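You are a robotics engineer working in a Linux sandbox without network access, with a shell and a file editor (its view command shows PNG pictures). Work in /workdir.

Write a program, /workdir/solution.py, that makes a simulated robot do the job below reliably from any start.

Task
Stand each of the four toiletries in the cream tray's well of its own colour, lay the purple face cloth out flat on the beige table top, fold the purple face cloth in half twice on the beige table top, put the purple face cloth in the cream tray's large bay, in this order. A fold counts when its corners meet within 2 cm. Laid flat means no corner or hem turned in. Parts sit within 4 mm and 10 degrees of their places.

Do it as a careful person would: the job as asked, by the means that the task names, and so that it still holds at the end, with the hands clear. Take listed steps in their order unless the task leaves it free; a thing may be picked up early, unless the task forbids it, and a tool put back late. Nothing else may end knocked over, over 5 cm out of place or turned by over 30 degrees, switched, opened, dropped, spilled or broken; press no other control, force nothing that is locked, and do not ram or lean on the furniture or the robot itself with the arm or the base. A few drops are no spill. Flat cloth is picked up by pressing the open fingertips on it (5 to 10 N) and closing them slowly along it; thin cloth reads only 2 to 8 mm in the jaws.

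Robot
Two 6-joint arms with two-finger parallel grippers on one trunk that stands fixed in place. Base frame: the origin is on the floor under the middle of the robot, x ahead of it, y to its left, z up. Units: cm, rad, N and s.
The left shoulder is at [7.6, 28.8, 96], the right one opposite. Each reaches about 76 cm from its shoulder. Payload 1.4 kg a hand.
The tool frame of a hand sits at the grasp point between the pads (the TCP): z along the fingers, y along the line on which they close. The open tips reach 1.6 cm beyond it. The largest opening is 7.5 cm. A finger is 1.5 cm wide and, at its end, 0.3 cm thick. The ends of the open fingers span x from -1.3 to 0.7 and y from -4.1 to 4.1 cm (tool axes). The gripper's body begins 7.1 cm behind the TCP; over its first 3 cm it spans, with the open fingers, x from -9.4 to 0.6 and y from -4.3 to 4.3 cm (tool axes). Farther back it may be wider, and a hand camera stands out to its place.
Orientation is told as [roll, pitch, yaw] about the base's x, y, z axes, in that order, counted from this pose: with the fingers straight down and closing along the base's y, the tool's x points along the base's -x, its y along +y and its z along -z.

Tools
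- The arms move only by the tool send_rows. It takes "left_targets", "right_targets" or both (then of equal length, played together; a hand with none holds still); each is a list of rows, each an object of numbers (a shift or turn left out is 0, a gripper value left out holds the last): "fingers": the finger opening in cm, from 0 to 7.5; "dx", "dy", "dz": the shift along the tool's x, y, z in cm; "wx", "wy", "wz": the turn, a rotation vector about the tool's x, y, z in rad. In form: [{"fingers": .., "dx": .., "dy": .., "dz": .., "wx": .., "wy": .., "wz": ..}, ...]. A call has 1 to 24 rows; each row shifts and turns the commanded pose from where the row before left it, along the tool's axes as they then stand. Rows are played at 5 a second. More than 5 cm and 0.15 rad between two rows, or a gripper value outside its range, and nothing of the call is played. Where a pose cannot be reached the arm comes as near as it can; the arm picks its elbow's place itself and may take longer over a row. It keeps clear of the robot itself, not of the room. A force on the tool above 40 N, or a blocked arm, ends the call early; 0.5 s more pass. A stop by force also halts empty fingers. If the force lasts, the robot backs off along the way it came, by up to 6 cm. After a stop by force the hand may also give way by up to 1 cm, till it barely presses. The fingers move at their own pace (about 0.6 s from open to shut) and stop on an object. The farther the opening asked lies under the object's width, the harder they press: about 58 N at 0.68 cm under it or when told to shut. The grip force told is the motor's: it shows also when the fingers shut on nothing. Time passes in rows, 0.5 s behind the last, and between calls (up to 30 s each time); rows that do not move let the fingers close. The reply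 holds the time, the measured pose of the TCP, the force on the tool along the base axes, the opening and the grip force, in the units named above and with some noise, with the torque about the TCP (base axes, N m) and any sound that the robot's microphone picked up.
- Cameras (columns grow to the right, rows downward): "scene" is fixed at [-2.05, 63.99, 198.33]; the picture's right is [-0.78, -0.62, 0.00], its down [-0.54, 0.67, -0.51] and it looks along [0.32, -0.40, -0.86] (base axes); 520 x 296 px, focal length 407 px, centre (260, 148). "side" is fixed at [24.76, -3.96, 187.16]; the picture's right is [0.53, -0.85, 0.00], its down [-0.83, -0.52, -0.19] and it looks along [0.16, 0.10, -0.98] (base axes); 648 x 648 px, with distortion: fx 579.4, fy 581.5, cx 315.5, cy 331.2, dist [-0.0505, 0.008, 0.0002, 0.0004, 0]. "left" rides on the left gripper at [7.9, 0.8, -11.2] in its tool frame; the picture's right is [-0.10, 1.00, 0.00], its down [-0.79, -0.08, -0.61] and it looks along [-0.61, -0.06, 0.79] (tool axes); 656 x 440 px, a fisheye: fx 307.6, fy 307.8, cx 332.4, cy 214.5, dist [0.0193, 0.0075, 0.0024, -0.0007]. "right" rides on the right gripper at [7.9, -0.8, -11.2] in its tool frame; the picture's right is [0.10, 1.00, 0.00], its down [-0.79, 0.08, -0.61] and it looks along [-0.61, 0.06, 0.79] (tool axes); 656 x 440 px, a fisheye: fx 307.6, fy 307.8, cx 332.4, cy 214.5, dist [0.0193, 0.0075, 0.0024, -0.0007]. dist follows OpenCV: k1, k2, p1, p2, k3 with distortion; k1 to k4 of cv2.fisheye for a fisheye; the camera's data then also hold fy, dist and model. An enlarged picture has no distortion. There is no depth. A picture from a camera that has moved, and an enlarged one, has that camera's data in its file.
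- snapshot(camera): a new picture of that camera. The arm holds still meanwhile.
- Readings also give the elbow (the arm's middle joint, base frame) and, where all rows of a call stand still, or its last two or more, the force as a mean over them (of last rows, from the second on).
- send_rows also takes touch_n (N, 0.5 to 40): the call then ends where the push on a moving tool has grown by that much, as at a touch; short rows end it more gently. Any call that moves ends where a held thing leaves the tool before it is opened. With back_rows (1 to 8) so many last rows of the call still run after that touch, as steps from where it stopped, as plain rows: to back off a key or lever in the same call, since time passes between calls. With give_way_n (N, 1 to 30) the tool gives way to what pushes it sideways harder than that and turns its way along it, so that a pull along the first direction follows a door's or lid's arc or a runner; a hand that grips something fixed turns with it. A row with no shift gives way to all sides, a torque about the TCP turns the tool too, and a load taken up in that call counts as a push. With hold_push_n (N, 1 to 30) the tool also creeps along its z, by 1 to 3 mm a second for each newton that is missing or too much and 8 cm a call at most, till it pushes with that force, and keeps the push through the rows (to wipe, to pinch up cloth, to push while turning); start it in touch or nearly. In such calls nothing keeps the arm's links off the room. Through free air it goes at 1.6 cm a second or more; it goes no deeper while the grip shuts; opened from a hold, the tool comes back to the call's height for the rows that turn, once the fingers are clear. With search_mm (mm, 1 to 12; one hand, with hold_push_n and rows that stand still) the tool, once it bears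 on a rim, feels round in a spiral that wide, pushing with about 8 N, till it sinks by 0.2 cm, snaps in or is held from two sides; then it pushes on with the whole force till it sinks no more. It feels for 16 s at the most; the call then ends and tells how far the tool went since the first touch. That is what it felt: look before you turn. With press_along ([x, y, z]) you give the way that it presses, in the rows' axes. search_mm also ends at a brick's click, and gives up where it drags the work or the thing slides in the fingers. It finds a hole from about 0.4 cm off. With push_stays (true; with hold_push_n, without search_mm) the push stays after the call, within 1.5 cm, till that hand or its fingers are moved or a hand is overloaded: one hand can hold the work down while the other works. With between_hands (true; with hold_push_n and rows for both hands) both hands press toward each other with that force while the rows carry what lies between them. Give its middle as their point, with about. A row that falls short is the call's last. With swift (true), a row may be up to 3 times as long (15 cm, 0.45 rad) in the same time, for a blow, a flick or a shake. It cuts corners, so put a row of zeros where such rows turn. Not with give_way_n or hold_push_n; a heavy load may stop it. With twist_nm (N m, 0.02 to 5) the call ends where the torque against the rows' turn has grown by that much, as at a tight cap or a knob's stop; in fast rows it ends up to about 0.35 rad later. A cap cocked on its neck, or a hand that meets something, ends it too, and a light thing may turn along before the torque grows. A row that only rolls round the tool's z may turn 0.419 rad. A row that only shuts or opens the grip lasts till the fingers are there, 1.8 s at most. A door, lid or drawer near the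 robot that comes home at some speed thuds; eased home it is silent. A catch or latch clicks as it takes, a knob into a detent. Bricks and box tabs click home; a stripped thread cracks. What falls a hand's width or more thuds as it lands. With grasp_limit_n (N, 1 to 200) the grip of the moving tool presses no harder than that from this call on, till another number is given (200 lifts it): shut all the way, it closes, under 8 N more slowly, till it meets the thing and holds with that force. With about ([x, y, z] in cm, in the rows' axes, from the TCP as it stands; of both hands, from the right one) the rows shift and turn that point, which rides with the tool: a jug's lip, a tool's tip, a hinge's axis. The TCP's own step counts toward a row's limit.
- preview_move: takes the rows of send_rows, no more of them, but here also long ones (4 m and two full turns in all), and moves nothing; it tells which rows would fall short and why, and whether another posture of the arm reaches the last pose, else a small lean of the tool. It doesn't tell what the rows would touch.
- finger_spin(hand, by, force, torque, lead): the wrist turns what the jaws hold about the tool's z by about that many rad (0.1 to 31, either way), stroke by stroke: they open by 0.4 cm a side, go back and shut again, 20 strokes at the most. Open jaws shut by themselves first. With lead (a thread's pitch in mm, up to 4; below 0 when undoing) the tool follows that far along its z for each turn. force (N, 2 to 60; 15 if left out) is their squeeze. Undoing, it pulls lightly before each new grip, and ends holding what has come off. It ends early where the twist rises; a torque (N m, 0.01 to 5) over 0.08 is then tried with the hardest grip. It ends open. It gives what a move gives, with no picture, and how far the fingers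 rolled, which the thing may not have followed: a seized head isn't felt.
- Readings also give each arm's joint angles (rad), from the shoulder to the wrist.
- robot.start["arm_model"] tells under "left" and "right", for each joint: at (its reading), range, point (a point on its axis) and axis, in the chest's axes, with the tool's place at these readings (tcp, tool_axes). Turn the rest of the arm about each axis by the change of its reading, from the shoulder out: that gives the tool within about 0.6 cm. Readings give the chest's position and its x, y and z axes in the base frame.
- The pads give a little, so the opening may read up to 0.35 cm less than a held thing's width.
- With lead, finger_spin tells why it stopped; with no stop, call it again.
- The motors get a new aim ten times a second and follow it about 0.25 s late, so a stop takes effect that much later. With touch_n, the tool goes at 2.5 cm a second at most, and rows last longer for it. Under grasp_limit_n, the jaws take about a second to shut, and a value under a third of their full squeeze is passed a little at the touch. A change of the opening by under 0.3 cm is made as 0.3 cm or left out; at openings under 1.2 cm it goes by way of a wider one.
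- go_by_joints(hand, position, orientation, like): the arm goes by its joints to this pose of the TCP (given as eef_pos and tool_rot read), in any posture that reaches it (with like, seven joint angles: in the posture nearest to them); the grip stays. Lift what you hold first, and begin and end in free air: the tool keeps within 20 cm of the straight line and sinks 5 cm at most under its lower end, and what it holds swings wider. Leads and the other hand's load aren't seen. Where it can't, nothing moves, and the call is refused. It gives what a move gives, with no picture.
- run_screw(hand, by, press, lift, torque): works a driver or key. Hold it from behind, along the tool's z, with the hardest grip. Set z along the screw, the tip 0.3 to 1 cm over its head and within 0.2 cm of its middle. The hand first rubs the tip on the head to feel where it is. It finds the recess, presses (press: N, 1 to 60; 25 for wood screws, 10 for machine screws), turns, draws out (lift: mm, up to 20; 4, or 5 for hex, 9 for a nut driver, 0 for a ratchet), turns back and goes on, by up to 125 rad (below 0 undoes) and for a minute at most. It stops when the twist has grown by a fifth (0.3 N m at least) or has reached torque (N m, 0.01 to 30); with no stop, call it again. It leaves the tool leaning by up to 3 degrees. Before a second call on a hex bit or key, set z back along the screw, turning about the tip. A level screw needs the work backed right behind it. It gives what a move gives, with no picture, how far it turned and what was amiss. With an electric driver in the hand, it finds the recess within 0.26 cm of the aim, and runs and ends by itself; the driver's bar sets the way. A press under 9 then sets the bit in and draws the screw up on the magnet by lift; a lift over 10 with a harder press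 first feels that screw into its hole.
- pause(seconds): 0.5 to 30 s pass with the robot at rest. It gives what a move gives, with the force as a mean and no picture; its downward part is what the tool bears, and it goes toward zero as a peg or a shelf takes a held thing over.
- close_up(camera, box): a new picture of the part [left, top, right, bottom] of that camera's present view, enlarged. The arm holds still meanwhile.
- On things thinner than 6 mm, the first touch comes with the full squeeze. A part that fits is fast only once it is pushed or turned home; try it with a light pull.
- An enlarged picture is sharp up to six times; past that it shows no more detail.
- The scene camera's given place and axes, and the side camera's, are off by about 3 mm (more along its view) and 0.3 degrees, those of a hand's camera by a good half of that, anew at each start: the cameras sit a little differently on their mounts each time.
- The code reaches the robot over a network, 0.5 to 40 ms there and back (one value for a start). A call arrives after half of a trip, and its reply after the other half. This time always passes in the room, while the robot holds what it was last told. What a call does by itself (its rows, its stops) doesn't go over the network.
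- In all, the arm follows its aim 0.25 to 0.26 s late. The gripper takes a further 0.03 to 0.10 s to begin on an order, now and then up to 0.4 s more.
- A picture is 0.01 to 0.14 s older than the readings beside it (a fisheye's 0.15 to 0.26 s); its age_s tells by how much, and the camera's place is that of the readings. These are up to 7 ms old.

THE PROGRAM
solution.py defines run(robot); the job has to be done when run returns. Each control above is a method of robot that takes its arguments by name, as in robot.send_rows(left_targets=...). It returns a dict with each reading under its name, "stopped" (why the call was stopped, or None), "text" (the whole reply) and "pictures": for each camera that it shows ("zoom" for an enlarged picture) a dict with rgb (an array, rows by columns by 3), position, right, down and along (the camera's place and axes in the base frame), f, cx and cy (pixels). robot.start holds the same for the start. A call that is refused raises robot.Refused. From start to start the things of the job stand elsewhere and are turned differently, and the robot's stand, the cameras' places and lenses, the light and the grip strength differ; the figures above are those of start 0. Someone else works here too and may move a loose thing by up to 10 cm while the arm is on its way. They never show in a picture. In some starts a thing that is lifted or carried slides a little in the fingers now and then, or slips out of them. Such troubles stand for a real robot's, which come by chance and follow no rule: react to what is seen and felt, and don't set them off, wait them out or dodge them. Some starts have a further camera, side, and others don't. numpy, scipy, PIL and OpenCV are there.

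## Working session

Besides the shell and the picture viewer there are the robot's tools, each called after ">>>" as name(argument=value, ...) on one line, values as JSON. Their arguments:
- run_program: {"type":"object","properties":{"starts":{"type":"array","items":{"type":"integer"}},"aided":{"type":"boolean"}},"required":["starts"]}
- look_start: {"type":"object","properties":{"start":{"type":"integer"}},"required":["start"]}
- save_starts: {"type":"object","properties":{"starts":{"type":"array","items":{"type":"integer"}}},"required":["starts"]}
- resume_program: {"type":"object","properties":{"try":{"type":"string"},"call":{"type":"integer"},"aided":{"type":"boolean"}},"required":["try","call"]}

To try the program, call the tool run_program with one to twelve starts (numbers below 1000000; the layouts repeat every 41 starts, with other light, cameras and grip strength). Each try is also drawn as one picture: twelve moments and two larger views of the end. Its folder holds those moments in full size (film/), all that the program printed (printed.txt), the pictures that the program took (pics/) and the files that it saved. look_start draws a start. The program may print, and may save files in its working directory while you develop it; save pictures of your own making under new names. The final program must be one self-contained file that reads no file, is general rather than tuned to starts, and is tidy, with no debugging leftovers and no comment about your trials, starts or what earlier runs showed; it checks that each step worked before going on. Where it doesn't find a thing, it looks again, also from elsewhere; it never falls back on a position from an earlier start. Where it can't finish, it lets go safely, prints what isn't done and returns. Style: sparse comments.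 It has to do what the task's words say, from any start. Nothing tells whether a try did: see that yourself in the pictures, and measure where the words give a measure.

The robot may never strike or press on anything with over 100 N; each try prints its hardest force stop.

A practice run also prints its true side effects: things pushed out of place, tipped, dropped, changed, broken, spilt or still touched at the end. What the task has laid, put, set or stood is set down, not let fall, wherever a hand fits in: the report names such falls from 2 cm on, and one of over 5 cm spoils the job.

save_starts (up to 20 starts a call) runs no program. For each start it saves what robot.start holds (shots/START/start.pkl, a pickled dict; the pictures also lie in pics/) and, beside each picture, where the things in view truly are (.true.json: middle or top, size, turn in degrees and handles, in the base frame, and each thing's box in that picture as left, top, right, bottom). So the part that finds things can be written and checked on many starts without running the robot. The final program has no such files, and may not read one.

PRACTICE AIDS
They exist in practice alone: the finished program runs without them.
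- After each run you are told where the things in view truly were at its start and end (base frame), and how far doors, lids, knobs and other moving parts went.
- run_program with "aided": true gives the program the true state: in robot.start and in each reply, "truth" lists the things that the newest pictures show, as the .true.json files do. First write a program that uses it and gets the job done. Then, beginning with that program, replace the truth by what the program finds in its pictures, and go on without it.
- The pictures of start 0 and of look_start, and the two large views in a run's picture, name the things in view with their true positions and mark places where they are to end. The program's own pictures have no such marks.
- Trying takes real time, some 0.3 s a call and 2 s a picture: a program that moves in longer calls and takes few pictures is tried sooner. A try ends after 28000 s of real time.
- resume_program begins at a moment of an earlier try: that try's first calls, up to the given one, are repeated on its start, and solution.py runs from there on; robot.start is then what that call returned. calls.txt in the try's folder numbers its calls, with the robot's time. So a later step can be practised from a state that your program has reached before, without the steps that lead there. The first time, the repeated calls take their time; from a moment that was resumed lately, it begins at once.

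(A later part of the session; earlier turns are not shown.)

>>> run_program(starts=[521,493,497,499,503,507,516,518,523,531,532], aided=true)

```text
start 521: the program ran to its end; ended at 659 s after 369 calls; force stops 4, the hardest at 42 N; side effects: none; picture: runs/078_start521/film.png
truly, at the start (base frame, cm): cream shower kit tray middle [36.0, 52.0, 75.7], turned -80.0 degrees; shower gel bottle middle [30.1, -16.9, 79.8], turned -92.0 degrees; shampoo bottle middle [30.4, -8.9, 79.3], turned -92.0 degrees; hand cream jar middle [22.4, -8.6, 76.9], turned -92.0 degrees; deodorant stick middle [22.1, -16.6, 78.1], turned -92.0 degrees; purple face cloth middle [55.7, -5.7, 76.0], its own corners [[55.8, -4.8, 74.3], [66.9, -1.1, 74.3], [49.0, -18.3, 74.3], [42.4, 0.3, 74.4]], 35% lying open; beige table top top [54.5, 33.0, 74.0], turned -90.0 degrees; cream tray's large bay top [35.3, 56.2, 74.4], turned -80.0 degrees; red toiletry tray middle [26.3, -12.8, 74.6], turned -92.0 degrees; leaflet middle [71.3, 33.0, 87.3], turned -85.0 degrees; glass cleaner trigger middle [34.4, -43.6, 108.2], turned to -0.0 degrees (shut 0.0, open 20.0); glass cleaner spray middle [37.8, -44.0, 99.0], turned -6.0 degrees; sanitiser trigger middle [47.4, -42.8, 108.2], turned to -0.0 degrees (shut 0.0, open 20.0)
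truly, at the end (base frame, cm): cream shower kit tray middle [36.1, 52.1, 75.7], turned -80.0 degrees; shower gel bottle middle [49.1, 44.2, 79.8], turned -112.0 degrees; shampoo bottle middle [41.7, 42.9, 79.4], turned 14.0 degrees; hand cream jar middle [37.1, 44.2, 78.4], turned -122.0 degrees; deodorant stick middle [26.5, 40.3, 78.1], turned 48.0 degrees; purple face cloth middle [47.0, 8.7, 75.5], its own corners [[56.5, 3.4, 74.3], [50.2, -3.3, 74.5], [37.1, 19.4, 76.8], [41.1, 22.8, 74.4]], 34% lying open; beige table top top [54.5, 33.0, 74.0], turned -90.0 degrees; cream tray's large bay top [35.3, 56.3, 74.4], turned -80.0 degrees; glass cleaner trigger middle [34.4, -43.6, 108.2], turned to -0.0 degrees (shut 0.0, open 20.0); glass cleaner spray middle [37.8, -44.0, 99.0], turned -6.0 degrees; descaler trigger middle [35.2, -54.2, 108.2], turned to -0.0 degrees (shut 0.0, open 20.0); descaler spray middle [38.5, -53.5, 99.0], turned 13.0 degrees; toilet gel bottle middle [39.7, -63.9, 97.4], turned 15.0 degrees; sanitiser trigger middle [47.4, -42.8, 108.2], turned to -0.0 degrees (shut 0.0, open 20.0); degreaser trigger middle [48.0, -52.6, 108.2], turned to -0.0 degrees (shut 0.0, open 20.0); sanitiser spray middle [50.8, -43.1, 99.0], turned -5.0 degrees
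truly, parts that move: glass cleaner trigger turns from 0 (shut) to 20 (open) degrees: -0 at the start, -0 to -0 on the way, -0 at the end; sanitiser trigger turns from 0 (shut) to 20 (open) degrees: -0 at the start, -0 to -0 on the way, -0 at the end; degreaser trigger turns from 0 (shut) to 20 (open) degrees: -0 at the start, -0 to -0 on the way, -0 at the end; descaler trigger turns from 0 (shut) to 20 (open) degrees: -0 at the start, -0 to -0 on the way, -0 at the end; bathroom cleaner trigger turns from 0 (shut) to 20 (open) degrees: -0 at the start, -0 to -0 on the way, -0 at the end
Setback: stopped on the way: stopped in row 6 (left hand): the force 
Setback: the green one does not go into its well
Setback: a hand falls short: None
Setback: the blue one is not where it was
Giving up: time cap
Not done: the cloth does not lie folded twice in the bay.
659.4 369 1374

start 493: the program ran to its end; ended at 634 s after 340 calls; force stops 0; side effects: none; picture: runs/078_start493/film.png
truly, at the start (base frame, cm): cream shower kit tray middle [40.5, 56.8, 75.7], turned -103.0 degrees; shower gel bottle middle [38.8, -8.4, 79.8], turned -75.0 degrees; shampoo bottle middle [36.7, -0.6, 79.3], turned -75.0 degrees; hand cream jar middle [29.0, -2.8, 76.9], turned -75.0 degrees; deodorant stick middle [31.1, -10.5, 78.1], turned -75.0 degrees; purple face cloth middle [60.8, -7.2, 76.1], its own corners [[60.6, -6.0, 74.3], [68.8, 1.8, 74.6], [57.8, -17.1, 74.3], [46.2, -5.9, 74.4]], 34% lying open; beige table top top [59.5, 38.0, 74.0], turned -90.0 degrees; cream tray's large bay top [41.5, 61.0, 74.4], turned -103.0 degrees; descaler trigger middle [40.2, -49.2, 108.2], turned to -0.0 degrees (shut 0.0, open 20.0); descaler spray middle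 [43.5, -48.5, 99.0], turned 13.0 degrees; glass cleaner spray middle [42.8, -39.0, 99.0], turned -6.0 degrees; toilet gel bottle middle [44.7, -58.9, 97.4], turned 15.0 degrees; degreaser spray middle [56.4, -47.6, 99.0], turned 0.0 degrees; sanitiser spray middle [55.8, -38.1, 99.0], turned -5.0 degrees; floor cleaner trigger middle [66.0, -46.4, 108.2], turned to -0.0 degrees (shut 0.0, open 20.0); bathroom cleaner trigger middle [65.4, -36.7, 108.2], turned to -0.0 degrees (shut 0.0, open 20.0)
truly, at the end (base frame, cm): cream shower kit tray middle [40.6, 56.8, 75.7], turned -103.0 degrees; shower gel bottle middle [49.4, 44.5, 79.8], turned -7.0 degrees; shampoo bottle middle [42.2, 46.3, 79.3], turned -6.0 degrees; hand cream jar middle [34.7, 48.0, 76.9], turned 57.0 degrees; deodorant stick middle [27.3, 49.6, 78.1], turned 41.0 degrees; purple face cloth middle [39.3, 11.3, 74.6], its own corners [[55.5, 23.6, 74.3], [48.1, -4.5, 74.6], [24.2, -0.2, 74.3], [26.5, 26.1, 74.3]], 84% lying open; beige table top top [59.5, 38.0, 74.0], turned -90.0 degrees; cream tray's large bay top [41.5, 61.0, 74.4], turned -103.0 degrees; descaler trigger middle [40.2, -49.2, 108.2], turned to -0.0 degrees (shut 0.0, open 20.0); glass cleaner trigger middle [39.4, -38.6, 108.2], turned to -0.0 degrees (shut 0.0, open 20.0); descaler spray middle [43.5, -48.5, 99.0], turned 13.0 degrees; glass cleaner spray middle [42.8, -39.0, 99.0], turned -6.0 degrees; toilet gel bottle middle [44.7, -58.9, 97.4], turned 15.0 degrees; degreaser trigger middle [53.0, -47.6, 108.2], turned to -0.0 degrees (shut 0.0, open 20.0); sanitiser trigger middle [52.4, -37.8, 108.2], turned to -0.0 degrees (shut 0.0, open 20.0); degreaser spray middle [56.4, -47.6, 99.0], turned 0.0 degrees
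truly, parts that move: descaler trigger turns from 0 (shut) to 20 (open) degrees: -0 at the start, -0 to -0 on the way, -0 at the end; floor cleaner trigger turns from 0 (shut) to 20 (open) degrees: -0 at the start, -0 to -0 on the way, -0 at the end; bathroom cleaner trigger turns from 0 (shut) to 20 (open) degrees: -0 at the start, -0 to -0 on the way, -0 at the end; glass cleaner trigger turns from 0 (shut) to 20 (open) degrees: -0 at the start, -0 to -0 on the way, -0 at the end; sanitiser trigger turns from 0 (shut) to 20 (open) degrees: -0 at the start, -0 to -0 on the way, -0 at the end; degreaser trigger turns from 0 (shut) to 20 (open) degrees: -0 at the start, -0 to -0 on the way, -0 at the end
Giving up: time cap
Not done: the cloth does not lie folded twice in the bay.
634.2 340 1699

start 497: the program ran to its end; ended at 654 s after 341 calls; force stops 2, the hardest at 40 N; side effects: none; picture: runs/078_start497/film.png
truly, at the start (base frame, cm): cream shower kit tray middle [46.2, 29.8, 75.7], turned 10.0 degrees; shower gel bottle middle [35.5, -25.5, 79.8], turned -88.0 degrees; shampoo bottle middle [35.3, -17.5, 79.3], turned -88.0 degrees; hand cream jar middle [27.3, -17.7, 76.9], turned -88.0 degrees; deodorant stick middle [27.5, -25.7, 78.1], turned -88.0 degrees; purple face cloth middle [59.6, -20.7, 75.9], its own corners [[60.1, -19.8, 74.3], [70.1, -14.3, 74.3], [55.0, -31.6, 74.3], [45.9, -17.1, 74.4]], 34% lying open; beige table top top [59.5, 28.0, 74.0], turned -90.0 degrees; cream tray's large bay top [42.0, 29.0, 74.4], turned 10.0 degrees; red toiletry tray middle [31.4, -21.6, 74.6], turned -88.0 degrees; glass cleaner spray middle [42.8, -49.0, 99.0], turned -6.0 degrees; glass cleaner trigger middle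 [39.4, -48.6, 108.2], turned to -0.0 degrees (shut 0.0, open 20.0); sanitiser trigger middle [52.4, -47.8, 108.2], turned to -0.0 degrees (shut 0.0, open 20.0); sanitiser spray middle [55.8, -48.1, 99.0], turned -5.0 degrees
truly, at the end (base frame, cm): cream shower kit tray middle [46.3, 29.8, 75.7], turned 10.0 degrees; shower gel bottle middle [54.1, 42.8, 79.8], turned -39.0 degrees; shampoo bottle middle [55.4, 35.3, 79.3], turned -21.0 degrees; hand cream jar middle [56.8, 27.8, 76.9], turned -26.0 degrees; deodorant stick middle [58.2, 20.2, 78.1], turned -31.0 degrees; purple face cloth middle [48.2, -4.9, 74.4], its own corners [[42.1, -23.6, 74.3], [29.0, 1.0, 74.3], [54.6, 14.0, 74.3], [52.3, -10.1, 74.3]], 86% lying open; beige table top top [59.5, 28.0, 74.0], turned -90.0 degrees; cream tray's large bay top [42.0, 29.0, 74.4], turned 10.0 degrees; glass cleaner trigger middle [39.4, -48.6, 108.2], turned to -0.0 degrees (shut 0.0, open 20.0); glass cleaner spray middle [42.8, -49.0, 99.0], turned -6.0 degrees; descaler trigger middle [40.2, -59.2, 108.2], turned to -0.0 degrees (shut 0.0, open 20.0); descaler spray middle [43.5, -58.5, 99.0], turned 13.0 degrees; toilet gel bottle middle [44.7, -68.9, 97.4], turned 15.0 degrees; red toiletry tray middle [31.2, -22.4, 74.6], turned -88.0 degrees; sanitiser trigger middle [52.4, -47.8, 108.2], turned to -0.0 degrees (shut 0.0, open 20.0); degreaser trigger middle [53.0, -57.6, 108.2], turned to -0.0 degrees (shut 0.0, open 20.0)
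truly, parts that move: glass cleaner trigger turns from 0 (shut) to 20 (open) degrees: -0 at the start, -0 to -0 on the way, -0 at the end; sanitiser trigger turns from 0 (shut) to 20 (open) degrees: -0 at the start, -0 to -0 on the way, -0 at the end; descaler trigger turns from 0 (shut) to 20 (open) degrees: -0 at the start, -0 to -0 on the way, -0 at the end; degreaser trigger turns from 0 (shut) to 20 (open) degrees: -0 at the start, -0 to -0 on the way, -0 at the end; bathroom cleaner trigger turns from 0 (shut) to 20 (open) degrees: -0 at the start, -0 to -0 on the way, -0 at the end; floor cleaner trigger turns from 0 (shut) to 20 (open) degrees: -0 at the start, -0 to -0 on the way, -0 at the end
Setback: the load has slid in the fingers
Setback: the cloth has shifted
Setback: the cloth has shifted
Giving up: time cap
Not done: the cloth does not lie folded twice in the bay.
653.6 341 1621

start 499: the program ran to its end; ended at 637 s after 359 calls; force stops 0; side effects: none; picture: runs/078_start499/film.png
truly, at the start (base frame, cm): cream shower kit tray middle [40.0, 38.2, 75.7], turned 12.0 degrees; shower gel bottle middle [38.8, -13.7, 79.8], turned -67.0 degrees; shampoo bottle middle [35.6, -6.4, 79.3], turned -67.0 degrees; hand cream jar middle [28.3, -9.5, 76.9], turned -67.0 degrees; deodorant stick middle [31.4, -16.9, 78.1], turned -67.0 degrees; purple face cloth middle [62.5, -12.4, 75.8], its own corners [[62.3, -11.1, 74.3], [73.2, -6.5, 74.3], [59.2, -22.8, 74.3], [47.5, -8.0, 74.4]], 37% lying open; beige table top top [59.5, 33.0, 74.0], turned -90.0 degrees; cream tray's large bay top [35.8, 37.3, 74.4], turned 12.0 degrees; red toiletry tray middle [33.5, -11.6, 74.6], turned -67.0 degrees; glass cleaner spray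 middle [42.8, -44.0, 99.0], turned -6.0 degrees; sanitiser trigger middle [52.4, -42.8, 108.2], turned to -0.0 degrees (shut 0.0, open 20.0); sanitiser spray middle [55.8, -43.1, 99.0], turned -5.0 degrees
truly, at the end (base frame, cm): cream shower kit tray middle [40.0, 38.3, 75.7], turned 12.0 degrees; shower gel bottle middle [47.5, 51.6, 79.8], turned 14.0 degrees; shampoo bottle middle [48.9, 44.1, 79.3], turned 1.0 degrees; hand cream jar middle [50.7, 36.7, 76.9], turned 3.0 degrees; deodorant stick middle [52.1, 29.2, 78.1], turned 8.0 degrees; purple face cloth middle [44.9, 5.6, 74.6], its own corners [[31.7, 19.9, 75.1], [60.9, 17.4, 74.3], [55.8, -11.5, 74.3], [30.4, -3.8, 74.4]], 87% lying open; beige table top top [59.5, 33.0, 74.0], turned -90.0 degrees; cream tray's large bay top [35.8, 37.4, 74.4], turned 12.0 degrees; glass cleaner trigger middle [39.4, -43.6, 108.2], turned to -0.0 degrees (shut 0.0, open 20.0); descaler trigger middle [40.1, -54.2, 108.2], turned to -0.0 degrees (shut 0.0, open 20.0); glass cleaner spray middle [42.8, -44.0, 99.0], turned -6.0 degrees; descaler spray middle [43.5, -53.5, 99.0], turned 13.0 degrees; toilet gel bottle middle [44.7, -63.9, 97.4], turned 15.0 degrees; sanitiser trigger middle [52.4, -42.8, 108.2], turned to -0.0 degrees (shut 0.0, open 20.0); degreaser trigger middle [53.0, -52.6, 108.2], turned to -0.0 degrees (shut 0.0, open 20.0); sanitiser spray middle [55.8, -43.1, 99.0], turned -5.0 degrees
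truly, parts that move: sanitiser trigger turns from 0 (shut) to 20 (open) degrees: -0 at the start, -0 to -0 on the way, -0 at the end; glass cleaner trigger turns from 0 (shut) to 20 (open) degrees: -0 at the start, -0 to -0 on the way, -0 at the end; descaler trigger turns from 0 (shut) to 20 (open) degrees: -0 at the start, -0 to -0 on the way, -0 at the end; degreaser trigger turns from 0 (shut) to 20 (open) degrees: -0 at the start, -0 to -0 on the way, -0 at the end; bathroom cleaner trigger turns from 0 (shut) to 20 (open) degrees: -0 at the start, -0 to -0 on the way, -0 at the end; floor cleaner trigger turns from 0 (shut) to 20 (open) degrees: -0 at the start, -0 to -0 on the way, -0 at the end
Setback: the cloth has left the fingers
Giving up: time cap
Not done: the cloth does not lie folded twice in the bay.
636.9 359 1884

start 503: the program ran to its end; ended at 637 s after 350 calls; force stops 2, the hardest at 40 N; side effects: none; picture: runs/078_start503/film.png
truly, at the start (base frame, cm): cream shower kit tray middle [48.0, 39.6, 75.7], turned 6.0 degrees; shower gel bottle middle [39.3, -31.5, 79.8], turned -101.0 degrees; shampoo bottle middle [40.9, -23.6, 79.3], turned -101.0 degrees; hand cream jar middle [33.1, -22.1, 76.9], turned -101.0 degrees; deodorant stick middle [31.5, -29.9, 78.1], turned -101.0 degrees; purple face cloth middle [64.1, -28.3, 75.8], its own corners [[64.4, -27.1, 74.2], [75.4, -22.6, 74.3], [61.1, -39.6, 73.5], [48.7, -23.3, 74.4]], 38% lying open; beige table top top [64.5, 23.0, 74.0], turned -90.0 degrees; cream tray's large bay top [43.7, 39.2, 74.4], turned 6.0 degrees; glass cleaner trigger middle [44.4, -53.6, 108.2], turned to -0.0 degrees (shut 0.0, open 20.0); glass cleaner spray middle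 [47.8, -54.0, 99.0], turned -6.0 degrees; descaler trigger middle [45.1, -64.2, 108.2], turned to -0.0 degrees (shut 0.0, open 20.0); descaler spray middle [48.4, -63.5, 99.0], turned 13.0 degrees; sanitiser trigger middle [57.4, -52.8, 108.2], turned to -0.0 degrees (shut 0.0, open 20.0); red toiletry tray middle [36.2, -26.8, 74.6], turned -101.0 degrees; sanitiser spray middle [60.8, -53.1, 99.0], turned -5.0 degrees; toilet gel bottle middle [49.7, -73.9, 97.4], turned 15.0 degrees
truly, at the end (base frame, cm): cream shower kit tray middle [48.0, 39.6, 75.7], turned 6.0 degrees; shower gel bottle middle [56.9, 52.0, 79.8], turned 28.0 degrees; shampoo bottle middle [57.6, 44.3, 79.3], turned -7.0 degrees; hand cream jar middle [58.4, 36.7, 76.9], turned -28.0 degrees; deodorant stick middle [59.1, 29.2, 78.1], turned -10.0 degrees; purple face cloth middle [36.0, 1.2, 74.7], its own corners [[31.5, -18.4, 74.4], [46.7, -0.7, 74.3], [30.1, 22.1, 74.5], [51.1, 1.2, 74.3]], 55% lying open; beige table top top [64.5, 23.0, 74.0], turned -90.0 degrees; cream tray's large bay top [43.7, 39.1, 74.4], turned 6.0 degrees; glass cleaner trigger middle [44.4, -53.6, 108.2], turned to -0.0 degrees (shut 0.0, open 20.0); glass cleaner spray middle [47.8, -54.0, 99.0], turned -6.0 degrees; descaler trigger middle [45.1, -64.2, 108.2], turned to -0.0 degrees (shut 0.0, open 20.0); descaler spray middle [48.4, -63.5, 99.0], turned 13.0 degrees; red toiletry tray middle [36.5, -27.7, 74.6], turned -100.0 degrees; sanitiser trigger middle [57.4, -52.8, 108.2], turned to -0.0 degrees (shut 0.0, open 20.0); toilet gel bottle middle [49.7, -73.9, 97.4], turned 15.0 degrees
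truly, parts that move: glass cleaner trigger turns from 0 (shut) to 20 (open) degrees: -0 at the start, -0 to -0 on the way, -0 at the end; descaler trigger turns from 0 (shut) to 20 (open) degrees: -0 at the start, -0 to -0 on the way, -0 at the end; sanitiser trigger turns from 0 (shut) to 20 (open) degrees: -0 at the start, -0 to -0 on the way, -0 at the end; degreaser trigger turns from 0 (shut) to 20 (open) degrees: -0 at the start, -0 to -0 on the way, -0 at the end; bathroom cleaner trigger turns from 0 (shut) to 20 (open) degrees: -0 at the start, -0 to -0 on the way, -0 at the end
Setback: the blue one is not where it was
Giving up: time cap
Not done: the cloth does not lie folded twice in the bay.
636.6 350 1551

start 507: the program ran to its end; ended at 437 s after 240 calls; force stops 2, the hardest at 40 N; side effects: none; picture: runs/078_start507/film.png
truly, at the start (base frame, cm): cream shower kit tray middle [40.1, 48.5, 75.7], turned -78.0 degrees; shower gel bottle middle [31.0, -15.6, 79.8], turned -102.0 degrees; shampoo bottle middle [32.6, -7.7, 79.3], turned -102.0 degrees; hand cream jar middle [24.8, -6.1, 76.9], turned -102.0 degrees; deodorant stick middle [23.2, -13.9, 78.1], turned -102.0 degrees; purple face cloth middle [61.4, -13.6, 75.9], its own corners [[61.7, -12.5, 74.3], [72.7, -9.2, 74.3], [56.4, -24.7, 74.3], [47.7, -7.3, 74.4]], 35% lying open; beige table top top [54.5, 33.0, 74.0], turned -90.0 degrees; cream tray's large bay top [39.2, 52.7, 74.4], turned -78.0 degrees; red toiletry tray middle [27.9, -10.8, 74.6], turned -102.0 degrees; glass cleaner spray middle [37.8, -44.0, 99.0], turned -6.0 degrees; glass cleaner trigger middle [34.4, -43.6, 108.2], turned to -0.0 degrees (shut 0.0, open 20.0); sanitiser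 spray middle [50.8, -43.1, 99.0], turned -5.0 degrees; leaflet middle [71.3, 30.6, 87.3], turned -87.0 degrees
truly, at the end (base frame, cm): cream shower kit tray middle [39.3, 50.7, 75.7], turned -75.0 degrees; shower gel bottle middle [53.0, 43.9, 79.8], turned -28.0 degrees; shampoo bottle middle [45.6, 42.1, 79.3], turned -17.0 degrees; hand cream jar middle [38.2, 39.9, 76.9], turned 79.0 degrees; deodorant stick middle [30.8, 38.0, 78.1], turned -1.0 degrees; purple face cloth middle [37.8, 53.8, 76.1], its own corners [[31.6, 59.2, 75.1], [30.4, 57.6, 76.9], [31.6, 59.4, 76.4], [30.8, 59.1, 75.3]], 24% lying open; beige table top top [54.5, 33.0, 74.0], turned -90.0 degrees; cream tray's large bay top [38.2, 54.9, 74.4], turned -75.0 degrees; glass cleaner trigger middle [34.4, -43.6, 108.2], turned to -0.0 degrees (shut 0.0, open 20.0); glass cleaner spray middle [37.8, -44.0, 99.0], turned -6.0 degrees; descaler trigger middle [35.1, -54.2, 108.2], turned to -0.0 degrees (shut 0.0, open 20.0); descaler spray middle [38.5, -53.5, 99.0], turned 13.0 degrees; toilet gel bottle middle [39.7, -63.9, 97.4], turned 15.0 degrees; sanitiser trigger middle [47.4, -42.8, 108.2], turned to -0.0 degrees (shut 0.0, open 20.0); degreaser trigger middle [48.0, -52.6, 108.2], turned to -0.0 degrees (shut 0.0, open 20.0); sanitiser spray middle [50.8, -43.1, 99.0], turned -5.0 degrees
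truly, parts that move: glass cleaner trigger turns from 0 (shut) to 20 (open) degrees: -0 at the start, -0 to -0 on the way, -0 at the end; sanitiser trigger turns from 0 (shut) to 20 (open) degrees: -0 at the start, -0 to -0 on the way, -0 at the end; degreaser trigger turns from 0 (shut) to 20 (open) degrees: -0 at the start, -0 to -0 on the way, -0 at the end; descaler trigger turns from 0 (shut) to 20 (open) degrees: -0 at the start, -0 to -0 on the way, -0 at the end; bathroom cleaner trigger turns from 0 (shut) to 20 (open) degrees: -0 at the start, -0 to -0 on the way, -0 at the end; floor cleaner trigger turns from 0 (shut) to 20 (open) degrees: -0 at the start, -0 to -0 on the way, -0 at the end
Setback: the blue one has moved
Setback: the fingers missed the red tray
Setback: the red tray has moved
437.4 240 1070

start 516: the program ran to its end; ended at 657 s after 364 calls; force stops 0; side effects: none; picture: runs/078_start516/film.png
truly, at the start (base frame, cm): cream shower kit tray middle [42.9, 50.1, 75.7], turned 179.0 degrees; shower gel bottle middle [34.7, -17.3, 79.8], turned -76.0 degrees; shampoo bottle middle [32.8, -9.5, 79.3], turned -76.0 degrees; hand cream jar middle [25.0, -11.4, 76.9], turned -76.0 degrees; deodorant stick middle [27.0, -19.2, 78.1], turned -76.0 degrees; purple face cloth middle [52.8, -20.1, 75.5], its own corners [[52.5, -18.2, 74.3], [64.1, -14.1, 74.3], [47.7, -28.3, 68.8], [38.3, -15.2, 75.8]], 40% lying open; beige table top top [54.5, 33.0, 74.0], turned -90.0 degrees; cream tray's large bay top [47.2, 50.0, 74.4], turned 179.0 degrees; red toiletry tray middle [29.9, -14.4, 74.6], turned -76.0 degrees; glass cleaner spray middle [37.8, -44.0, 99.0], turned -6.0 degrees; sanitiser spray middle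 [50.8, -43.1, 99.0], turned -5.0 degrees
truly, at the end (base frame, cm): cream shower kit tray middle [42.9, 50.1, 75.7], turned 179.0 degrees; shower gel bottle middle [32.7, 38.8, 79.8], turned 16.0 degrees; shampoo bottle middle [32.9, 46.5, 79.3], turned 10.0 degrees; hand cream jar middle [33.1, 54.1, 76.9], turned -13.0 degrees; deodorant stick middle [33.2, 61.8, 78.1], turned 39.0 degrees; purple face cloth middle [35.5, 11.7, 74.7], its own corners [[27.8, 31.3, 74.7], [50.9, 13.7, 74.3], [32.4, -8.5, 75.2], [45.5, 9.7, 74.3]], 59% lying open; beige table top top [54.5, 33.0, 74.0], turned -90.0 degrees; cream tray's large bay top [47.2, 50.0, 74.4], turned 179.0 degrees; glass cleaner trigger middle [34.4, -43.6, 108.2], turned to -0.0 degrees (shut 0.0, open 20.0); glass cleaner spray middle [37.8, -44.0, 99.0], turned -6.0 degrees; descaler trigger middle [35.2, -54.2, 108.2], turned to -0.0 degrees (shut 0.0, open 20.0); descaler spray middle [38.5, -53.5, 99.0], turned 13.0 degrees; toilet gel bottle middle [39.7, -63.9, 97.4], turned 15.0 degrees; sanitiser trigger middle [47.4, -42.8, 108.2], turned to -0.0 degrees (shut 0.0, open 20.0); degreaser trigger middle [48.0, -52.6, 108.2], turned to -0.0 degrees (shut 0.0, open 20.0); sanitiser spray middle [50.8, -43.1, 99.0], turned -5.0 degrees
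truly, parts that move: sanitiser trigger turns from 0 (shut) to 20 (open) degrees: -0 at the start, -0 to -0 on the way, -0 at the end; bathroom cleaner trigger turns from 0 (shut) to 20 (open) degrees: -0 at the start, -0 to -0 on the way, -0 at the end; glass cleaner trigger turns from 0 (shut) to 20 (open) degrees: -0 at the start, -0 to -0 on the way, -0 at the end; degreaser trigger turns from 0 (shut) to 20 (open) degrees: -0 at the start, -0 to -0 on the way, -0 at the end; descaler trigger turns from 0 (shut) to 20 (open) degrees: -0 at the start, -0 to -0 on the way, -0 at the end
Setback: a hand falls short: row 1 (row 1: the arm would meet the oth
Setback: a hand falls short: row 1 (row 1: the arm would meet the oth
Setback: a hand falls short: row 1 (row 1: the arm would meet the oth
Giving up: time cap
Not done: the cloth does not lie folded twice in the bay.
656.9 364 1796

start 518: the program ran to its end; ended at 455 s after 255 calls; force stops 2, the hardest at 40 N; side effects: none; picture: runs/078_start518/film.png
truly, at the start (base frame, cm): cream shower kit tray middle [48.3, 31.1, 75.7], turned -172.0 degrees; shower gel bottle middle [40.3, -27.6, 79.8], turned -86.0 degrees; shampoo bottle middle [39.8, -19.6, 79.3], turned -86.0 degrees; hand cream jar middle [31.8, -20.1, 76.9], turned -86.0 degrees; deodorant stick middle [32.3, -28.1, 78.1], turned -86.0 degrees; purple face cloth middle [65.7, -20.6, 75.7], its own corners [[66.0, -18.9, 74.3], [76.5, -14.6, 74.3], [64.7, -32.9, 74.3], [49.9, -15.0, 74.4]], 41% lying open; beige table top top [64.5, 23.0, 74.0], turned -90.0 degrees; cream tray's large bay top [52.6, 31.7, 74.4], turned -172.0 degrees; glass cleaner spray middle [47.8, -54.0, 99.0], turned -6.0 degrees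; descaler spray middle [48.4, -63.5, 99.0], turned 13.0 degrees; descaler trigger middle [45.1, -64.2, 108.2], turned to -0.0 degrees (shut 0.0, open 20.0); toilet gel bottle middle [49.7, -73.9, 97.4], turned 15.0 degrees; sanitiser spray middle [60.8, -53.1, 99.0], turned -5.0 degrees; degreaser trigger middle [58.0, -62.6, 108.2], turned to -0.0 degrees (shut 0.0, open 20.0); degreaser spray middle [61.4, -62.6, 99.0], turned 0.0 degrees; red toiletry tray middle [36.1, -23.8, 74.6], turned -86.0 degrees
truly, at the end (base frame, cm): cream shower kit tray middle [48.3, 31.1, 75.7], turned -172.0 degrees; shower gel bottle middle [40.2, 18.3, 79.8], turned -36.0 degrees; shampoo bottle middle [39.0, 25.9, 79.3], turned -20.0 degrees; hand cream jar middle [38.0, 33.4, 76.9], turned -17.0 degrees; deodorant stick middle [36.7, 41.0, 78.1], turned 21.0 degrees; purple face cloth middle [52.2, 30.6, 76.1], its own corners [[46.6, 36.1, 75.5], [46.8, 37.4, 77.2], [46.9, 37.9, 76.4], [46.6, 37.1, 75.6]], 23% lying open; beige table top top [64.5, 23.0, 74.0], turned -90.0 degrees; cream tray's large bay top [52.6, 31.7, 74.4], turned -172.0 degrees; glass cleaner trigger middle [44.4, -53.6, 108.2], turned to -0.0 degrees (shut 0.0, open 20.0); glass cleaner spray middle [47.8, -54.0, 99.0], turned -6.0 degrees; descaler trigger middle [45.1, -64.2, 108.2], turned to -0.0 degrees (shut 0.0, open 20.0); descaler spray middle [48.4, -63.5, 99.0], turned 13.0 degrees; red toiletry tray middle [35.7, -24.3, 74.6], turned -86.0 degrees; sanitiser trigger middle [57.4, -52.8, 108.2], turned to -0.0 degrees (shut 0.0, open 20.0); toilet gel bottle middle [49.7, -73.9, 97.4], turned 15.0 degrees
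truly, parts that move: descaler trigger turns from 0 (shut) to 20 (open) degrees: -0 at the start, -0 to -0 on the way, -0 at the end; degreaser trigger turns from 0 (shut) to 20 (open) degrees: -0 at the start, -0 to -0 on the way, -0 at the end; sanitiser trigger turns from 0 (shut) to 20 (open) degrees: -0 at the start, -0 to -0 on the way, -0 at the end; glass cleaner trigger turns from 0 (shut) to 20 (open) degrees: -0 at the start, -0 to -0 on the way, -0 at the end; bathroom cleaner trigger turns from 0 (shut) to 20 (open) degrees: -0 at the start, -0 to -0 on the way, -0 at the end; floor cleaner trigger turns from 0 (shut) to 20 (open) degrees: -0 at the start, -0 to -0 on the way, -0 at the end
455.3 255 1180

start 523: the program ran to its end; ended at 625 s after 335 calls; force stops 0; side effects: none; picture: runs/078_start523/film.png
truly, at the start (base frame, cm): cream shower kit tray middle [45.7, 47.8, 75.7], turned -4.0 degrees; shower gel bottle middle [44.1, -23.3, 79.8], turned -85.0 degrees; shampoo bottle middle [43.4, -15.3, 79.3], turned -85.0 degrees; hand cream jar middle [35.4, -16.0, 76.9], turned -85.0 degrees; deodorant stick middle [36.2, -24.0, 78.1], turned -85.0 degrees; purple face cloth middle [63.7, -15.5, 76.0], its own corners [[64.1, -15.0, 74.3], [75.5, -12.0, 74.3], [56.8, -24.5, 74.3], [51.2, -6.9, 74.4]], 37% lying open; beige table top top [64.5, 28.0, 74.0], turned -90.0 degrees; cream tray's large bay top [41.4, 48.1, 74.4], turned -4.0 degrees; glass cleaner spray middle [47.8, -49.0, 99.0], turned -6.0 degrees; descaler spray middle [48.5, -58.5, 99.0], turned 13.0 degrees; descaler trigger middle [45.2, -59.2, 108.2], turned to -0.0 degrees (shut 0.0, open 20.0); sanitiser trigger middle [57.4, -47.8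, 108.2], turned to -0.0 degrees (shut 0.0, open 20.0); toilet gel bottle middle [49.7, -68.9, 97.4], turned 15.0 degrees; sanitiser spray middle [60.8, -48.1, 99.0], turned -5.0 degrees; red toiletry tray middle [39.8, -19.7, 74.6], turned -85.0 degrees; degreaser trigger middle [58.0, -57.6, 108.2], turned to -0.0 degrees (shut 0.0, open 20.0)
truly, at the end (base frame, cm): cream shower kit tray middle [45.7, 47.8, 75.7], turned -4.0 degrees; shower gel bottle middle [56.7, 58.5, 79.8], turned -82.0 degrees; shampoo bottle middle [56.0, 50.9, 79.3], turned -102.0 degrees; hand cream jar middle [55.5, 43.3, 76.9], turned -27.0 degrees; deodorant stick middle [54.8, 35.6, 78.1], turned 167.0 degrees; purple face cloth middle [42.8, 8.1, 74.5], its own corners [[56.2, 23.5, 74.3], [57.9, -5.9, 74.3], [29.3, -6.5, 74.7], [28.8, 21.7, 74.5]], 93% lying open; beige table top top [64.5, 28.0, 74.0], turned -90.0 degrees; cream tray's large bay top [41.4, 48.1, 74.4], turned -4.0 degrees; glass cleaner trigger middle [44.4, -48.6, 108.2], turned to -0.0 degrees (shut 0.0, open 20.0); glass cleaner spray middle [47.8, -49.0, 99.0], turned -6.0 degrees; descaler trigger middle [45.2, -59.2, 108.2], turned to -0.0 degrees (shut 0.0, open 20.0); descaler spray middle [48.5, -58.5, 99.0], turned 13.0 degrees; toilet gel bottle middle [49.7, -68.9, 97.4], turned 15.0 degrees; sanitiser trigger middle [57.4, -47.8, 108.2], turned to -0.0 degrees (shut 0.0, open 20.0); red toiletry tray middle [39.8, -19.7, 74.6], turned -85.0 degrees; degreaser trigger middle [58.0, -57.6, 108.2], turned to -0.0 degrees (shut 0.0, open 20.0)
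truly, parts that move: descaler trigger turns from 0 (shut) to 20 (open) degrees: -0 at the start, -0 to -0 on the way, -0 at the end; sanitiser trigger turns from 0 (shut) to 20 (open) degrees: -0 at the start, -0 to -0 on the way, -0 at the end; degreaser trigger turns from 0 (shut) to 20 (open) degrees: -0 at the start, -0 to -0 on the way, -0 at the end; bathroom cleaner trigger turns from 0 (shut) to 20 (open) degrees: -0 at the start, -0 to -0 on the way, -0 at the end; glass cleaner trigger turns from 0 (shut) to 20 (open) degrees: -0 at the start, -0 to -0 on the way, -0 at the end
Setback: the green one is not where it was
Setback: the orange one is not where it was
Setback: the blue one has moved
Setback: the blue one has moved
Setback: the orange one is not where it was
Giving up: time cap
Not done: the cloth does not lie folded twice in the bay.
625.1 335 1481

start 531: the program ran to its end; ended at 471 s after 258 calls; force stops 0; side effects: none; picture: runs/078_start531/film.png
truly, at the start (base frame, cm): cream shower kit tray middle [38.3, 53.0, 75.7], turned -24.0 degrees; shower gel bottle middle [32.8, -18.4, 79.8], turned -80.0 degrees; shampoo bottle middle [31.5, -10.5, 79.3], turned -80.0 degrees; hand cream jar middle [23.6, -11.9, 76.9], turned -80.0 degrees; deodorant stick middle [24.9, -19.8, 78.1], turned -80.0 degrees; purple face cloth middle [55.6, -7.7, 76.0], its own corners [[56.1, -6.7, 74.3], [67.1, -4.2, 74.6], [48.5, -14.7, 74.3], [43.6, 1.3, 74.4]], 36% lying open; beige table top top [54.5, 33.0, 74.0], turned -90.0 degrees; cream tray's large bay top [34.3, 54.7, 74.4], turned -24.0 degrees; red toiletry tray middle [28.2, -15.2, 74.6], turned -80.0 degrees; glass cleaner spray middle [37.8, -44.0,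 99.0], turned -6.0 degrees; sanitiser spray middle [50.8, -43.1, 99.0], turned -5.0 degrees
truly, at the end (base frame, cm): cream shower kit tray middle [38.3, 53.0, 75.7], turned -24.0 degrees; shower gel bottle middle [52.1, 59.5, 79.8], turned 15.0 degrees; shampoo bottle middle [48.9, 52.4, 79.3], turned 33.0 degrees; hand cream jar middle [46.0, 45.5, 76.9], turned 67.0 degrees; deodorant stick middle [42.9, 38.5, 78.1], turned -2.0 degrees; purple face cloth middle [32.3, 52.9, 75.8], its own corners [[33.1, 44.5, 78.3], [35.1, 44.9, 76.4], [36.0, 45.8, 77.6], [34.6, 44.8, 77.6]], 27% lying open; beige table top top [54.5, 33.0, 74.0], turned -90.0 degrees; cream tray's large bay top [34.3, 54.7, 74.4], turned -24.0 degrees; glass cleaner trigger middle [34.4, -43.6, 108.2], turned to -0.0 degrees (shut 0.0, open 20.0); glass cleaner spray middle [37.8, -44.0, 99.0], turned -6.0 degrees; descaler trigger middle [35.2, -54.2, 108.2], turned to -0.0 degrees (shut 0.0, open 20.0); descaler spray middle [38.5, -53.5, 99.0], turned 13.0 degrees; toilet gel bottle middle [39.7, -63.9, 97.4], turned 15.0 degrees; sanitiser trigger middle [47.4, -42.8, 108.2], turned to -0.0 degrees (shut 0.0, open 20.0); degreaser trigger middle [48.0, -52.6, 108.2], turned to -0.0 degrees (shut 0.0, open 20.0); sanitiser spray middle [50.8, -43.1, 99.0], turned -5.0 degrees
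truly, parts that move: sanitiser trigger turns from 0 (shut) to 20 (open) degrees: -0 at the start, -0 to -0 on the way, -0 at the end; bathroom cleaner trigger turns from 0 (shut) to 20 (open) degrees: -0 at the start, -0 to -0 on the way, -0 at the end; glass cleaner trigger turns from 0 (shut) to 20 (open) degrees: -0 at the start, -0 to -0 on the way, -0 at the end; degreaser trigger turns from 0 (shut) to 20 (open) degrees: -0 at the start, -0 to -0 on the way, -0 at the end; descaler trigger turns from 0 (shut) to 20 (open) degrees: -0 at the start, -0 to -0 on the way, -0 at the end
Setback: the pink one has moved
solution.py:1544: RuntimeWarning: invalid value encountered in arccos
  trace('carry', self.bot, colour, arm.name, goal[0], goal[1], np.degrees(np.arccos(-grasp[1][2, 2])))
Setback: the fingers did not close on the pink one
Setback: the orange one has moved
471.4 258 1204

start 532: the program ran to its end; ended at 654 s after 374 calls; force stops 0; side effects: none; picture: runs/078_start532/film.png
truly, at the start (base frame, cm): cream shower kit tray middle [49.5, 24.3, 75.7], turned 78.0 degrees; shower gel bottle middle [40.6, -29.3, 79.8], turned -87.0 degrees; shampoo bottle middle [40.2, -21.3, 79.3], turned -87.0 degrees; hand cream jar middle [32.2, -21.7, 76.9], turned -87.0 degrees; deodorant stick middle [32.6, -29.7, 78.1], turned -87.0 degrees; purple face cloth middle [65.8, -18.9, 75.9], its own corners [[65.3, -17.5, 74.3], [74.9, -10.8, 74.3], [64.9, -31.8, 74.3], [50.3, -19.4, 74.4]], 38% lying open; beige table top top [64.5, 23.0, 74.0], turned -90.0 degrees; cream tray's large bay top [48.6, 20.1, 74.4], turned 78.0 degrees; glass cleaner spray middle [47.8, -54.0, 99.0], turned -6.0 degrees; descaler spray middle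 [48.4, -63.5, 99.0], turned 13.0 degrees; descaler trigger middle [45.1, -64.2, 108.2], turned to -0.0 degrees (shut 0.0, open 20.0); toilet gel bottle middle [49.7, -73.9, 97.4], turned 15.0 degrees; sanitiser trigger middle [57.4, -52.8, 108.2], turned to -0.0 degrees (shut 0.0, open 20.0); sanitiser spray middle [60.8, -53.1, 99.0], turned -5.0 degrees; degreaser trigger middle [58.0, -62.6, 108.2], turned to -0.0 degrees (shut 0.0, open 20.0); degreaser spray middle [61.4, -62.6, 99.0], turned 0.0 degrees
truly, at the end (base frame, cm): cream shower kit tray middle [49.5, 24.3, 75.7], turned 78.0 degrees; shower gel bottle middle [40.5, 36.5, 79.8], turned 14.0 degrees; shampoo bottle middle [48.0, 34.8, 79.3], turned -2.0 degrees; hand cream jar middle [55.2, 33.3, 76.9], turned 55.0 degrees; deodorant stick middle [62.8, 31.6, 78.1], turned 21.0 degrees; purple face cloth middle [41.9, -8.4, 74.5], its own corners [[26.9, -18.6, 74.3], [53.7, -24.7, 74.3], [57.0, 4.8, 74.3], [28.1, 6.4, 74.3]], 86% lying open; beige table top top [64.5, 23.0, 74.0], turned -90.0 degrees; cream tray's large bay top [48.6, 20.1, 74.4], turned 78.0 degrees; glass cleaner trigger middle [44.4, -53.6, 108.2], turned to -0.0 degrees (shut 0.0, open 20.0); glass cleaner spray middle [47.8, -54.0, 99.0], turned -6.0 degrees; descaler trigger middle [45.1, -64.2, 108.2], turned to -0.0 degrees (shut 0.0, open 20.0); descaler spray middle [48.4, -63.5, 99.0], turned 13.0 degrees; red toiletry tray middle [36.5, -26.4, 74.6], turned -87.0 degrees; sanitiser trigger middle [57.4, -52.8, 108.2], turned to -0.0 degrees (shut 0.0, open 20.0); toilet gel bottle middle [49.7, -73.9, 97.4], turned 15.0 degrees
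truly, parts that move: descaler trigger turns from 0 (shut) to 20 (open) degrees: -0 at the start, -0 to -0 on the way, -0 at the end; sanitiser trigger turns from 0 (shut) to 20 (open) degrees: -0 at the start, -0 to -0 on the way, -0 at the end; degreaser trigger turns from 0 (shut) to 20 (open) degrees: -0 at the start, -0 to -0 on the way, -0 at the end; glass cleaner trigger turns from 0 (shut) to 20 (open) degrees: -0 at the start, -0 to -0 on the way, -0 at the end; bathroom cleaner trigger turns from 0 (shut) to 20 (open) degrees: -0 at the start, -0 to -0 on the way, -0 at the end; floor cleaner trigger turns from 0 (shut) to 20 (open) degrees: -0 at the start, -0 to -0 on the way, -0 at the end
Setback: the cloth has left the fingers
Giving up: time cap
Not done: the cloth does not lie folded twice in the bay.
654.4 374 1700
```

```bash
cd /workdir; python3 dev/story.py $(cd runs; ls -d 078_*) | fold -w 250
```

```text
start493 B@181.7 |187 o1:0.34 f0/N rim |209 o2:0.34 f0/N Pl0.31 |237 o4:0.59 f0/N Pl0.36,r0.34 sprF |264 o7:0.99 f0/0 Pl0.64,r0.5 |296 o8:0.52 f1/N [[-1.4,-1.3],[-1.3,-1.5]] Pl0.48,r0.0 Pr0.0 Pr0.45 sprF |337 o9:0.93 f0/N Pl0.39,r0.31 sprT |364 o12:1
.0 f0/0 Pl0.7,r0.67 |396 o13:0.53 f1/1 [[1.7,-0.5],[1.2,-0.7]] even(15.54,0.77) Sl0.7 L15.72 |431 o14:0.28 f2/2 [[1.2,0.7],[1.3,-0.4],[-0.7,-1.9]]=3.2 neat(15.95,15.02) Sl0.81 |466 o15:0.28 f2/N [[1.1,1.9],[2.6,0.6],[1.3,-1.3]]=3.2 Pl0.67 Pl0.31 |508
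 o18:0.43 f0/N Pl0.36,r0.62 sprT |545 o21:0.67 f0/N Pl0.62,r0.34 sprF |574 o24:0.87 f0/N Pl0.48,r0.39 sprF rim 

start497 T(the load has slid in the fingers) B@254.6 |259 o1:0.34 f0/N rim |281 o2:0.34 f0/N Pr0.61 |308 o4:0.53 f0/N Pl0.4,r0.47 sprF |339 o7:0.99 f0/0 Pl0.79,r0.65 |371 o8:0.51 f1/1 [[-1.1,1.4],[-1.3,1.4]] even(15.52,1.26) Sr0.43 L16.57 L15.6 |398 
o9:0.26 f2/2 [[-1.1,1.4],[-0.7,0.6],[-0.2,-0.1]]=1.8 neat(15.86,14.4) |416 o10:0.27 f2/2 [[-1.1,1.4],[-0.8,0.6],[-0.3,-0.2]]=1.8 Sl0.72 |463 o12:0.27 f2/N [[-4.9,-0.2],[-4.9,-0.5],[-4.2,-0.3]]=4.9 Pl0.47 |502 o14:0.44 f0/N Pl0.43 |534 o16:0.44 f0/N T
(the cloth has shifted) |542 o18:0.44 f0/N T(the cloth has shifted) |557 o20:0.44 f0/N Pr0.4 |576 o22:0.4 f0/N Pl0.0,r0.4 Pl0.0 Pl0.43 sprT rim 

start499 B@158.6 |163 o1:0.37 f0/N rim |186 o2:0.37 f0/N Pl0.3,r0.53 sprF |219 o5:0.96 f0/0 Pl0.75,r0.45 |253 o6:0.52 f1/N [[-1.8,-1.7],[-1.1,-1.5]] Pl0.5,r0.0 Pr0.7 Pr0.15 T(the cloth has left the fingers) |293 o7:0.33 f1/N [[-17.2,-10.5],[-8.8,1.7]
] Pl0.0 Pl0.0 Pl0.0 Pl0.0 Pl0.0 Pl0.0 Pl0.42 |344 o9:0.34 f0/N Pl0.38,r0.45 sprT |378 o12:0.47 f0/N Pl0.38,r0.3 sprF |408 o15:0.97 f0/0 Pl0.47,r0.45 |437 o16:0.52 f1/1 [[-2.1,-0.1],[-0.0,0.4]] even(15.84,0.13) Pl0.45,r0.0 Pr0.0 Pr0.5 sprF |478 o17:0.
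88 f0/N Pl0.35,r0.6 sprF |509 o20:0.9 f0/N Pl0.33,r0.62 sprT |536 o23:0.89 f0/N Pl0.57,r0.0 Pr0.4 sprF |576 o27:0.93 f0/N Pl0.35,r0.47 sprT rim 

start503 T(the blue one is not where it was) B@369.7 |375 o1:0.38 f0/N Pr0.2 |399 o3:0.59 f0/N Pl0.49,r0.35 sprF |431 o6:0.98 f0/0 Pl0.81,r0.42 |463 o7:0.51 f1/1 [[-0.6,4.8],[-0.8,0.9]] even(15.41,0.93) Sr0.42 L16.52 L15.32 |491 o8:0.28 f2/2 [[-0.6,4
.7],[0.0,4.0],[0.4,2.7]]=4.7 neat(16.11,14.95) Sl0.86 |534 o10:0.26 f2/N [[-0.4,2.8],[0.0,2.6],[0.1,1.5]]=2.8 Pl0.48 |565 o12:0.4 f0/N Pl0.73 |592 o14:0.38 f0/N Pl0.7,r0.51 sprF 

start507 T(the blue one has moved) B@201.6 |206 o1:0.35 f0/N rim T(the fingers missed the red tray) |226 o2:0.35 f0/N T(the red tray has moved) |248 o3:0.35 f0/N rim |271 o4:0.35 f0/N Pl0.43,r0.23 sprF |307 o7:0.99 f0/0 Pl0.43,r0.58 |339 o8:0.53 f1/1
 [[-0.3,1.1],[-0.8,1.0]] even(15.05,1.08) Sr0.61 L15.79 |367 o9:0.28 f2/2 [[-0.3,1.0],[1.7,0.8],[0.6,-1.2]]=2.4 neat(15.9,15.04) Sl0.81 |406 o10:0.24 f2/N [[-0.8,-0.1],[0.0,0.2],[-1.2,-1.6]]=2.2 rim 

start516 B@200.4 |206 o1:0.4 f0/N Pr0.25 |232 o3:0.74 f0/N Pl0.4,r0.65 sprT |267 o6:0.71(seen0.93) f0/N Pl0.68,r0.38 sprF |297 o9:0.9 f0/0 Pl0.63,r0.63 |329 o10:0.52 f1/1 [[1.8,-0.4],[1.4,-0.0]] even(16.13,-0.1) Pl0.68,r0.51 Pl0.46 sprF |369 o11:0.9 
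f0/N T(a hand falls short: row 1 (row 1: the arm would ) |378 o12:0.9 f0/N T(a hand falls short: row 1 (row 1: the arm would ) |400 o13:0.9 f0/N Pl0.46 |426 o15:0.53 f0/N Pl0.0,r0.74 Pl0.67 sprT |475 o19:0.56 f0/N T(a hand falls short: row 1 (row 1: 
the arm would ) |484 o20:0.56 f0/N Pl0.53 |518 o22:0.51 f0/N Pl0.7,r0.08 Pr0.55 sprF |565 o26:0.89 f0/N Pl0.57 |605 o29:0.38 f0/N Pl0.63,r0.53 sprF 

start518 B@212.6 |217 o1:0.41 f0/N rim |240 o2:0.41 f0/N Pr0.47 |267 o4:0.7 f0/N Pl0.4,r0.36 sprF |293 o7:0.92 f0/N Pl0.32,r0.36 sprT |326 o10:1.0 f0/0 Pl0.43,r0.58 |359 o11:0.51 f1/1 [[-0.6,1.1],[-0.6,0.5]] even(15.43,0.74) Sr0.79 L14.92 |389 o12:0.
26 f2/2 [[-0.7,1.1],[-0.1,1.5],[0.1,0.6]]=1.5 neat(15.29,14.28) Sl0.86 |427 o13:0.23 f2/N [[0.0,1.0],[0.3,1.8],[0.2,1.3]]=1.8 rim 

start521 T(stopped on the way: stopped in row 6 (left hand)) T(the green one does not go into its well) T(a hand falls short: None) T(the blue one is not where it was) B@576.4 |582 o1:0.36 f0/N rim |603 o2:0.36 f0/N Pr0.34 rim 

start523 T(the green one is not where it was) T(the orange one is not where it was) T(the blue one has moved) T(the blue one has moved) T(the orange one is not where it was) B@386.4 |392 o1:0.37 f0/N Pr0.32 |416 o3:0.7 f0/N Pl0.38,r0.34 sprF |444 o6:
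0.98 f0/0 Pl0.61,r0.53 |477 o7:0.51 f1/1 [[-0.2,-0.3],[-1.2,-0.2]] even(15.44,0.36) Pl0.0,r0.46 Pl0.0 Pl0.36 sprF |517 o8:0.51 f1/1 [[-4.0,-0.2],[-1.6,-0.3]] even(15.77,-0.65) Pl0.49,r0.65 Pr0.49 sprF |557 o9:0.88 f0/N Pl0.32,r0.29 sprT |585 o12:0.88
 f0/N Pl0.61,r0.53 sprF 

start531 T(the pink one has moved) T(the fingers did not close on the pink one) T(the orange one has moved) B@258.1 |263 o1:0.42 f0/N Pl0.28 |293 o3:0.7 f0/N Pl0.36,r0.39 sprF |320 o6:0.96 f0/N Pl0.63,r0.38 sprT |353 o9:0.98 f0/0 Pl0.62,r0.45 |384 o1
0:0.53 f1/1 [[-0.2,-0.9],[0.8,-1.0]] even(14.96,1.02) Sl0.69 L15.94 L15.17 |423 o11:0.28 f2/2 [[0.7,0.9],[-0.5,0.4],[-1.0,-0.8]]=2.4 neat(15.3,14.57) Sl0.78 |456 o12:0.27 f2/2 [[0.9,-0.9],[-0.5,0.1],[-2.0,0.4]]=3.2 

start532 B@251.5 |256 o1:0.38 f0/N rim |279 o2:0.38 f0/N Pr0.54 |305 o4:0.56 f0/N Pl0.24,r0.35 T(the cloth has left the fingers) |329 o7:0.35 f0/N Pl0.43,r0.49 sprF |368 o10:0.58 f0/N Pl0.38,r0.35 sprT |396 o13:0.97 f0/0 Pl0.76,r0.51 |433 o14:0.5 f1/
1 [[-0.0,0.3],[1.0,0.7]] even(14.73,0.66) Pl0.32,r0.0 Pr0.35 sprF |466 o15:0.94 f0/N Pl0.54,r0.0 Pr0.35 sprT |511 o19:0.9 f0/N Pl0.0,r0.68 Pl0.38 sprF |552 o23:0.88 f0/N Pl0.62,r0.32 sprT |584 o26:0.89 f0/N Pl0.0,r0.65 Pl0.62 sprF rim 
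```

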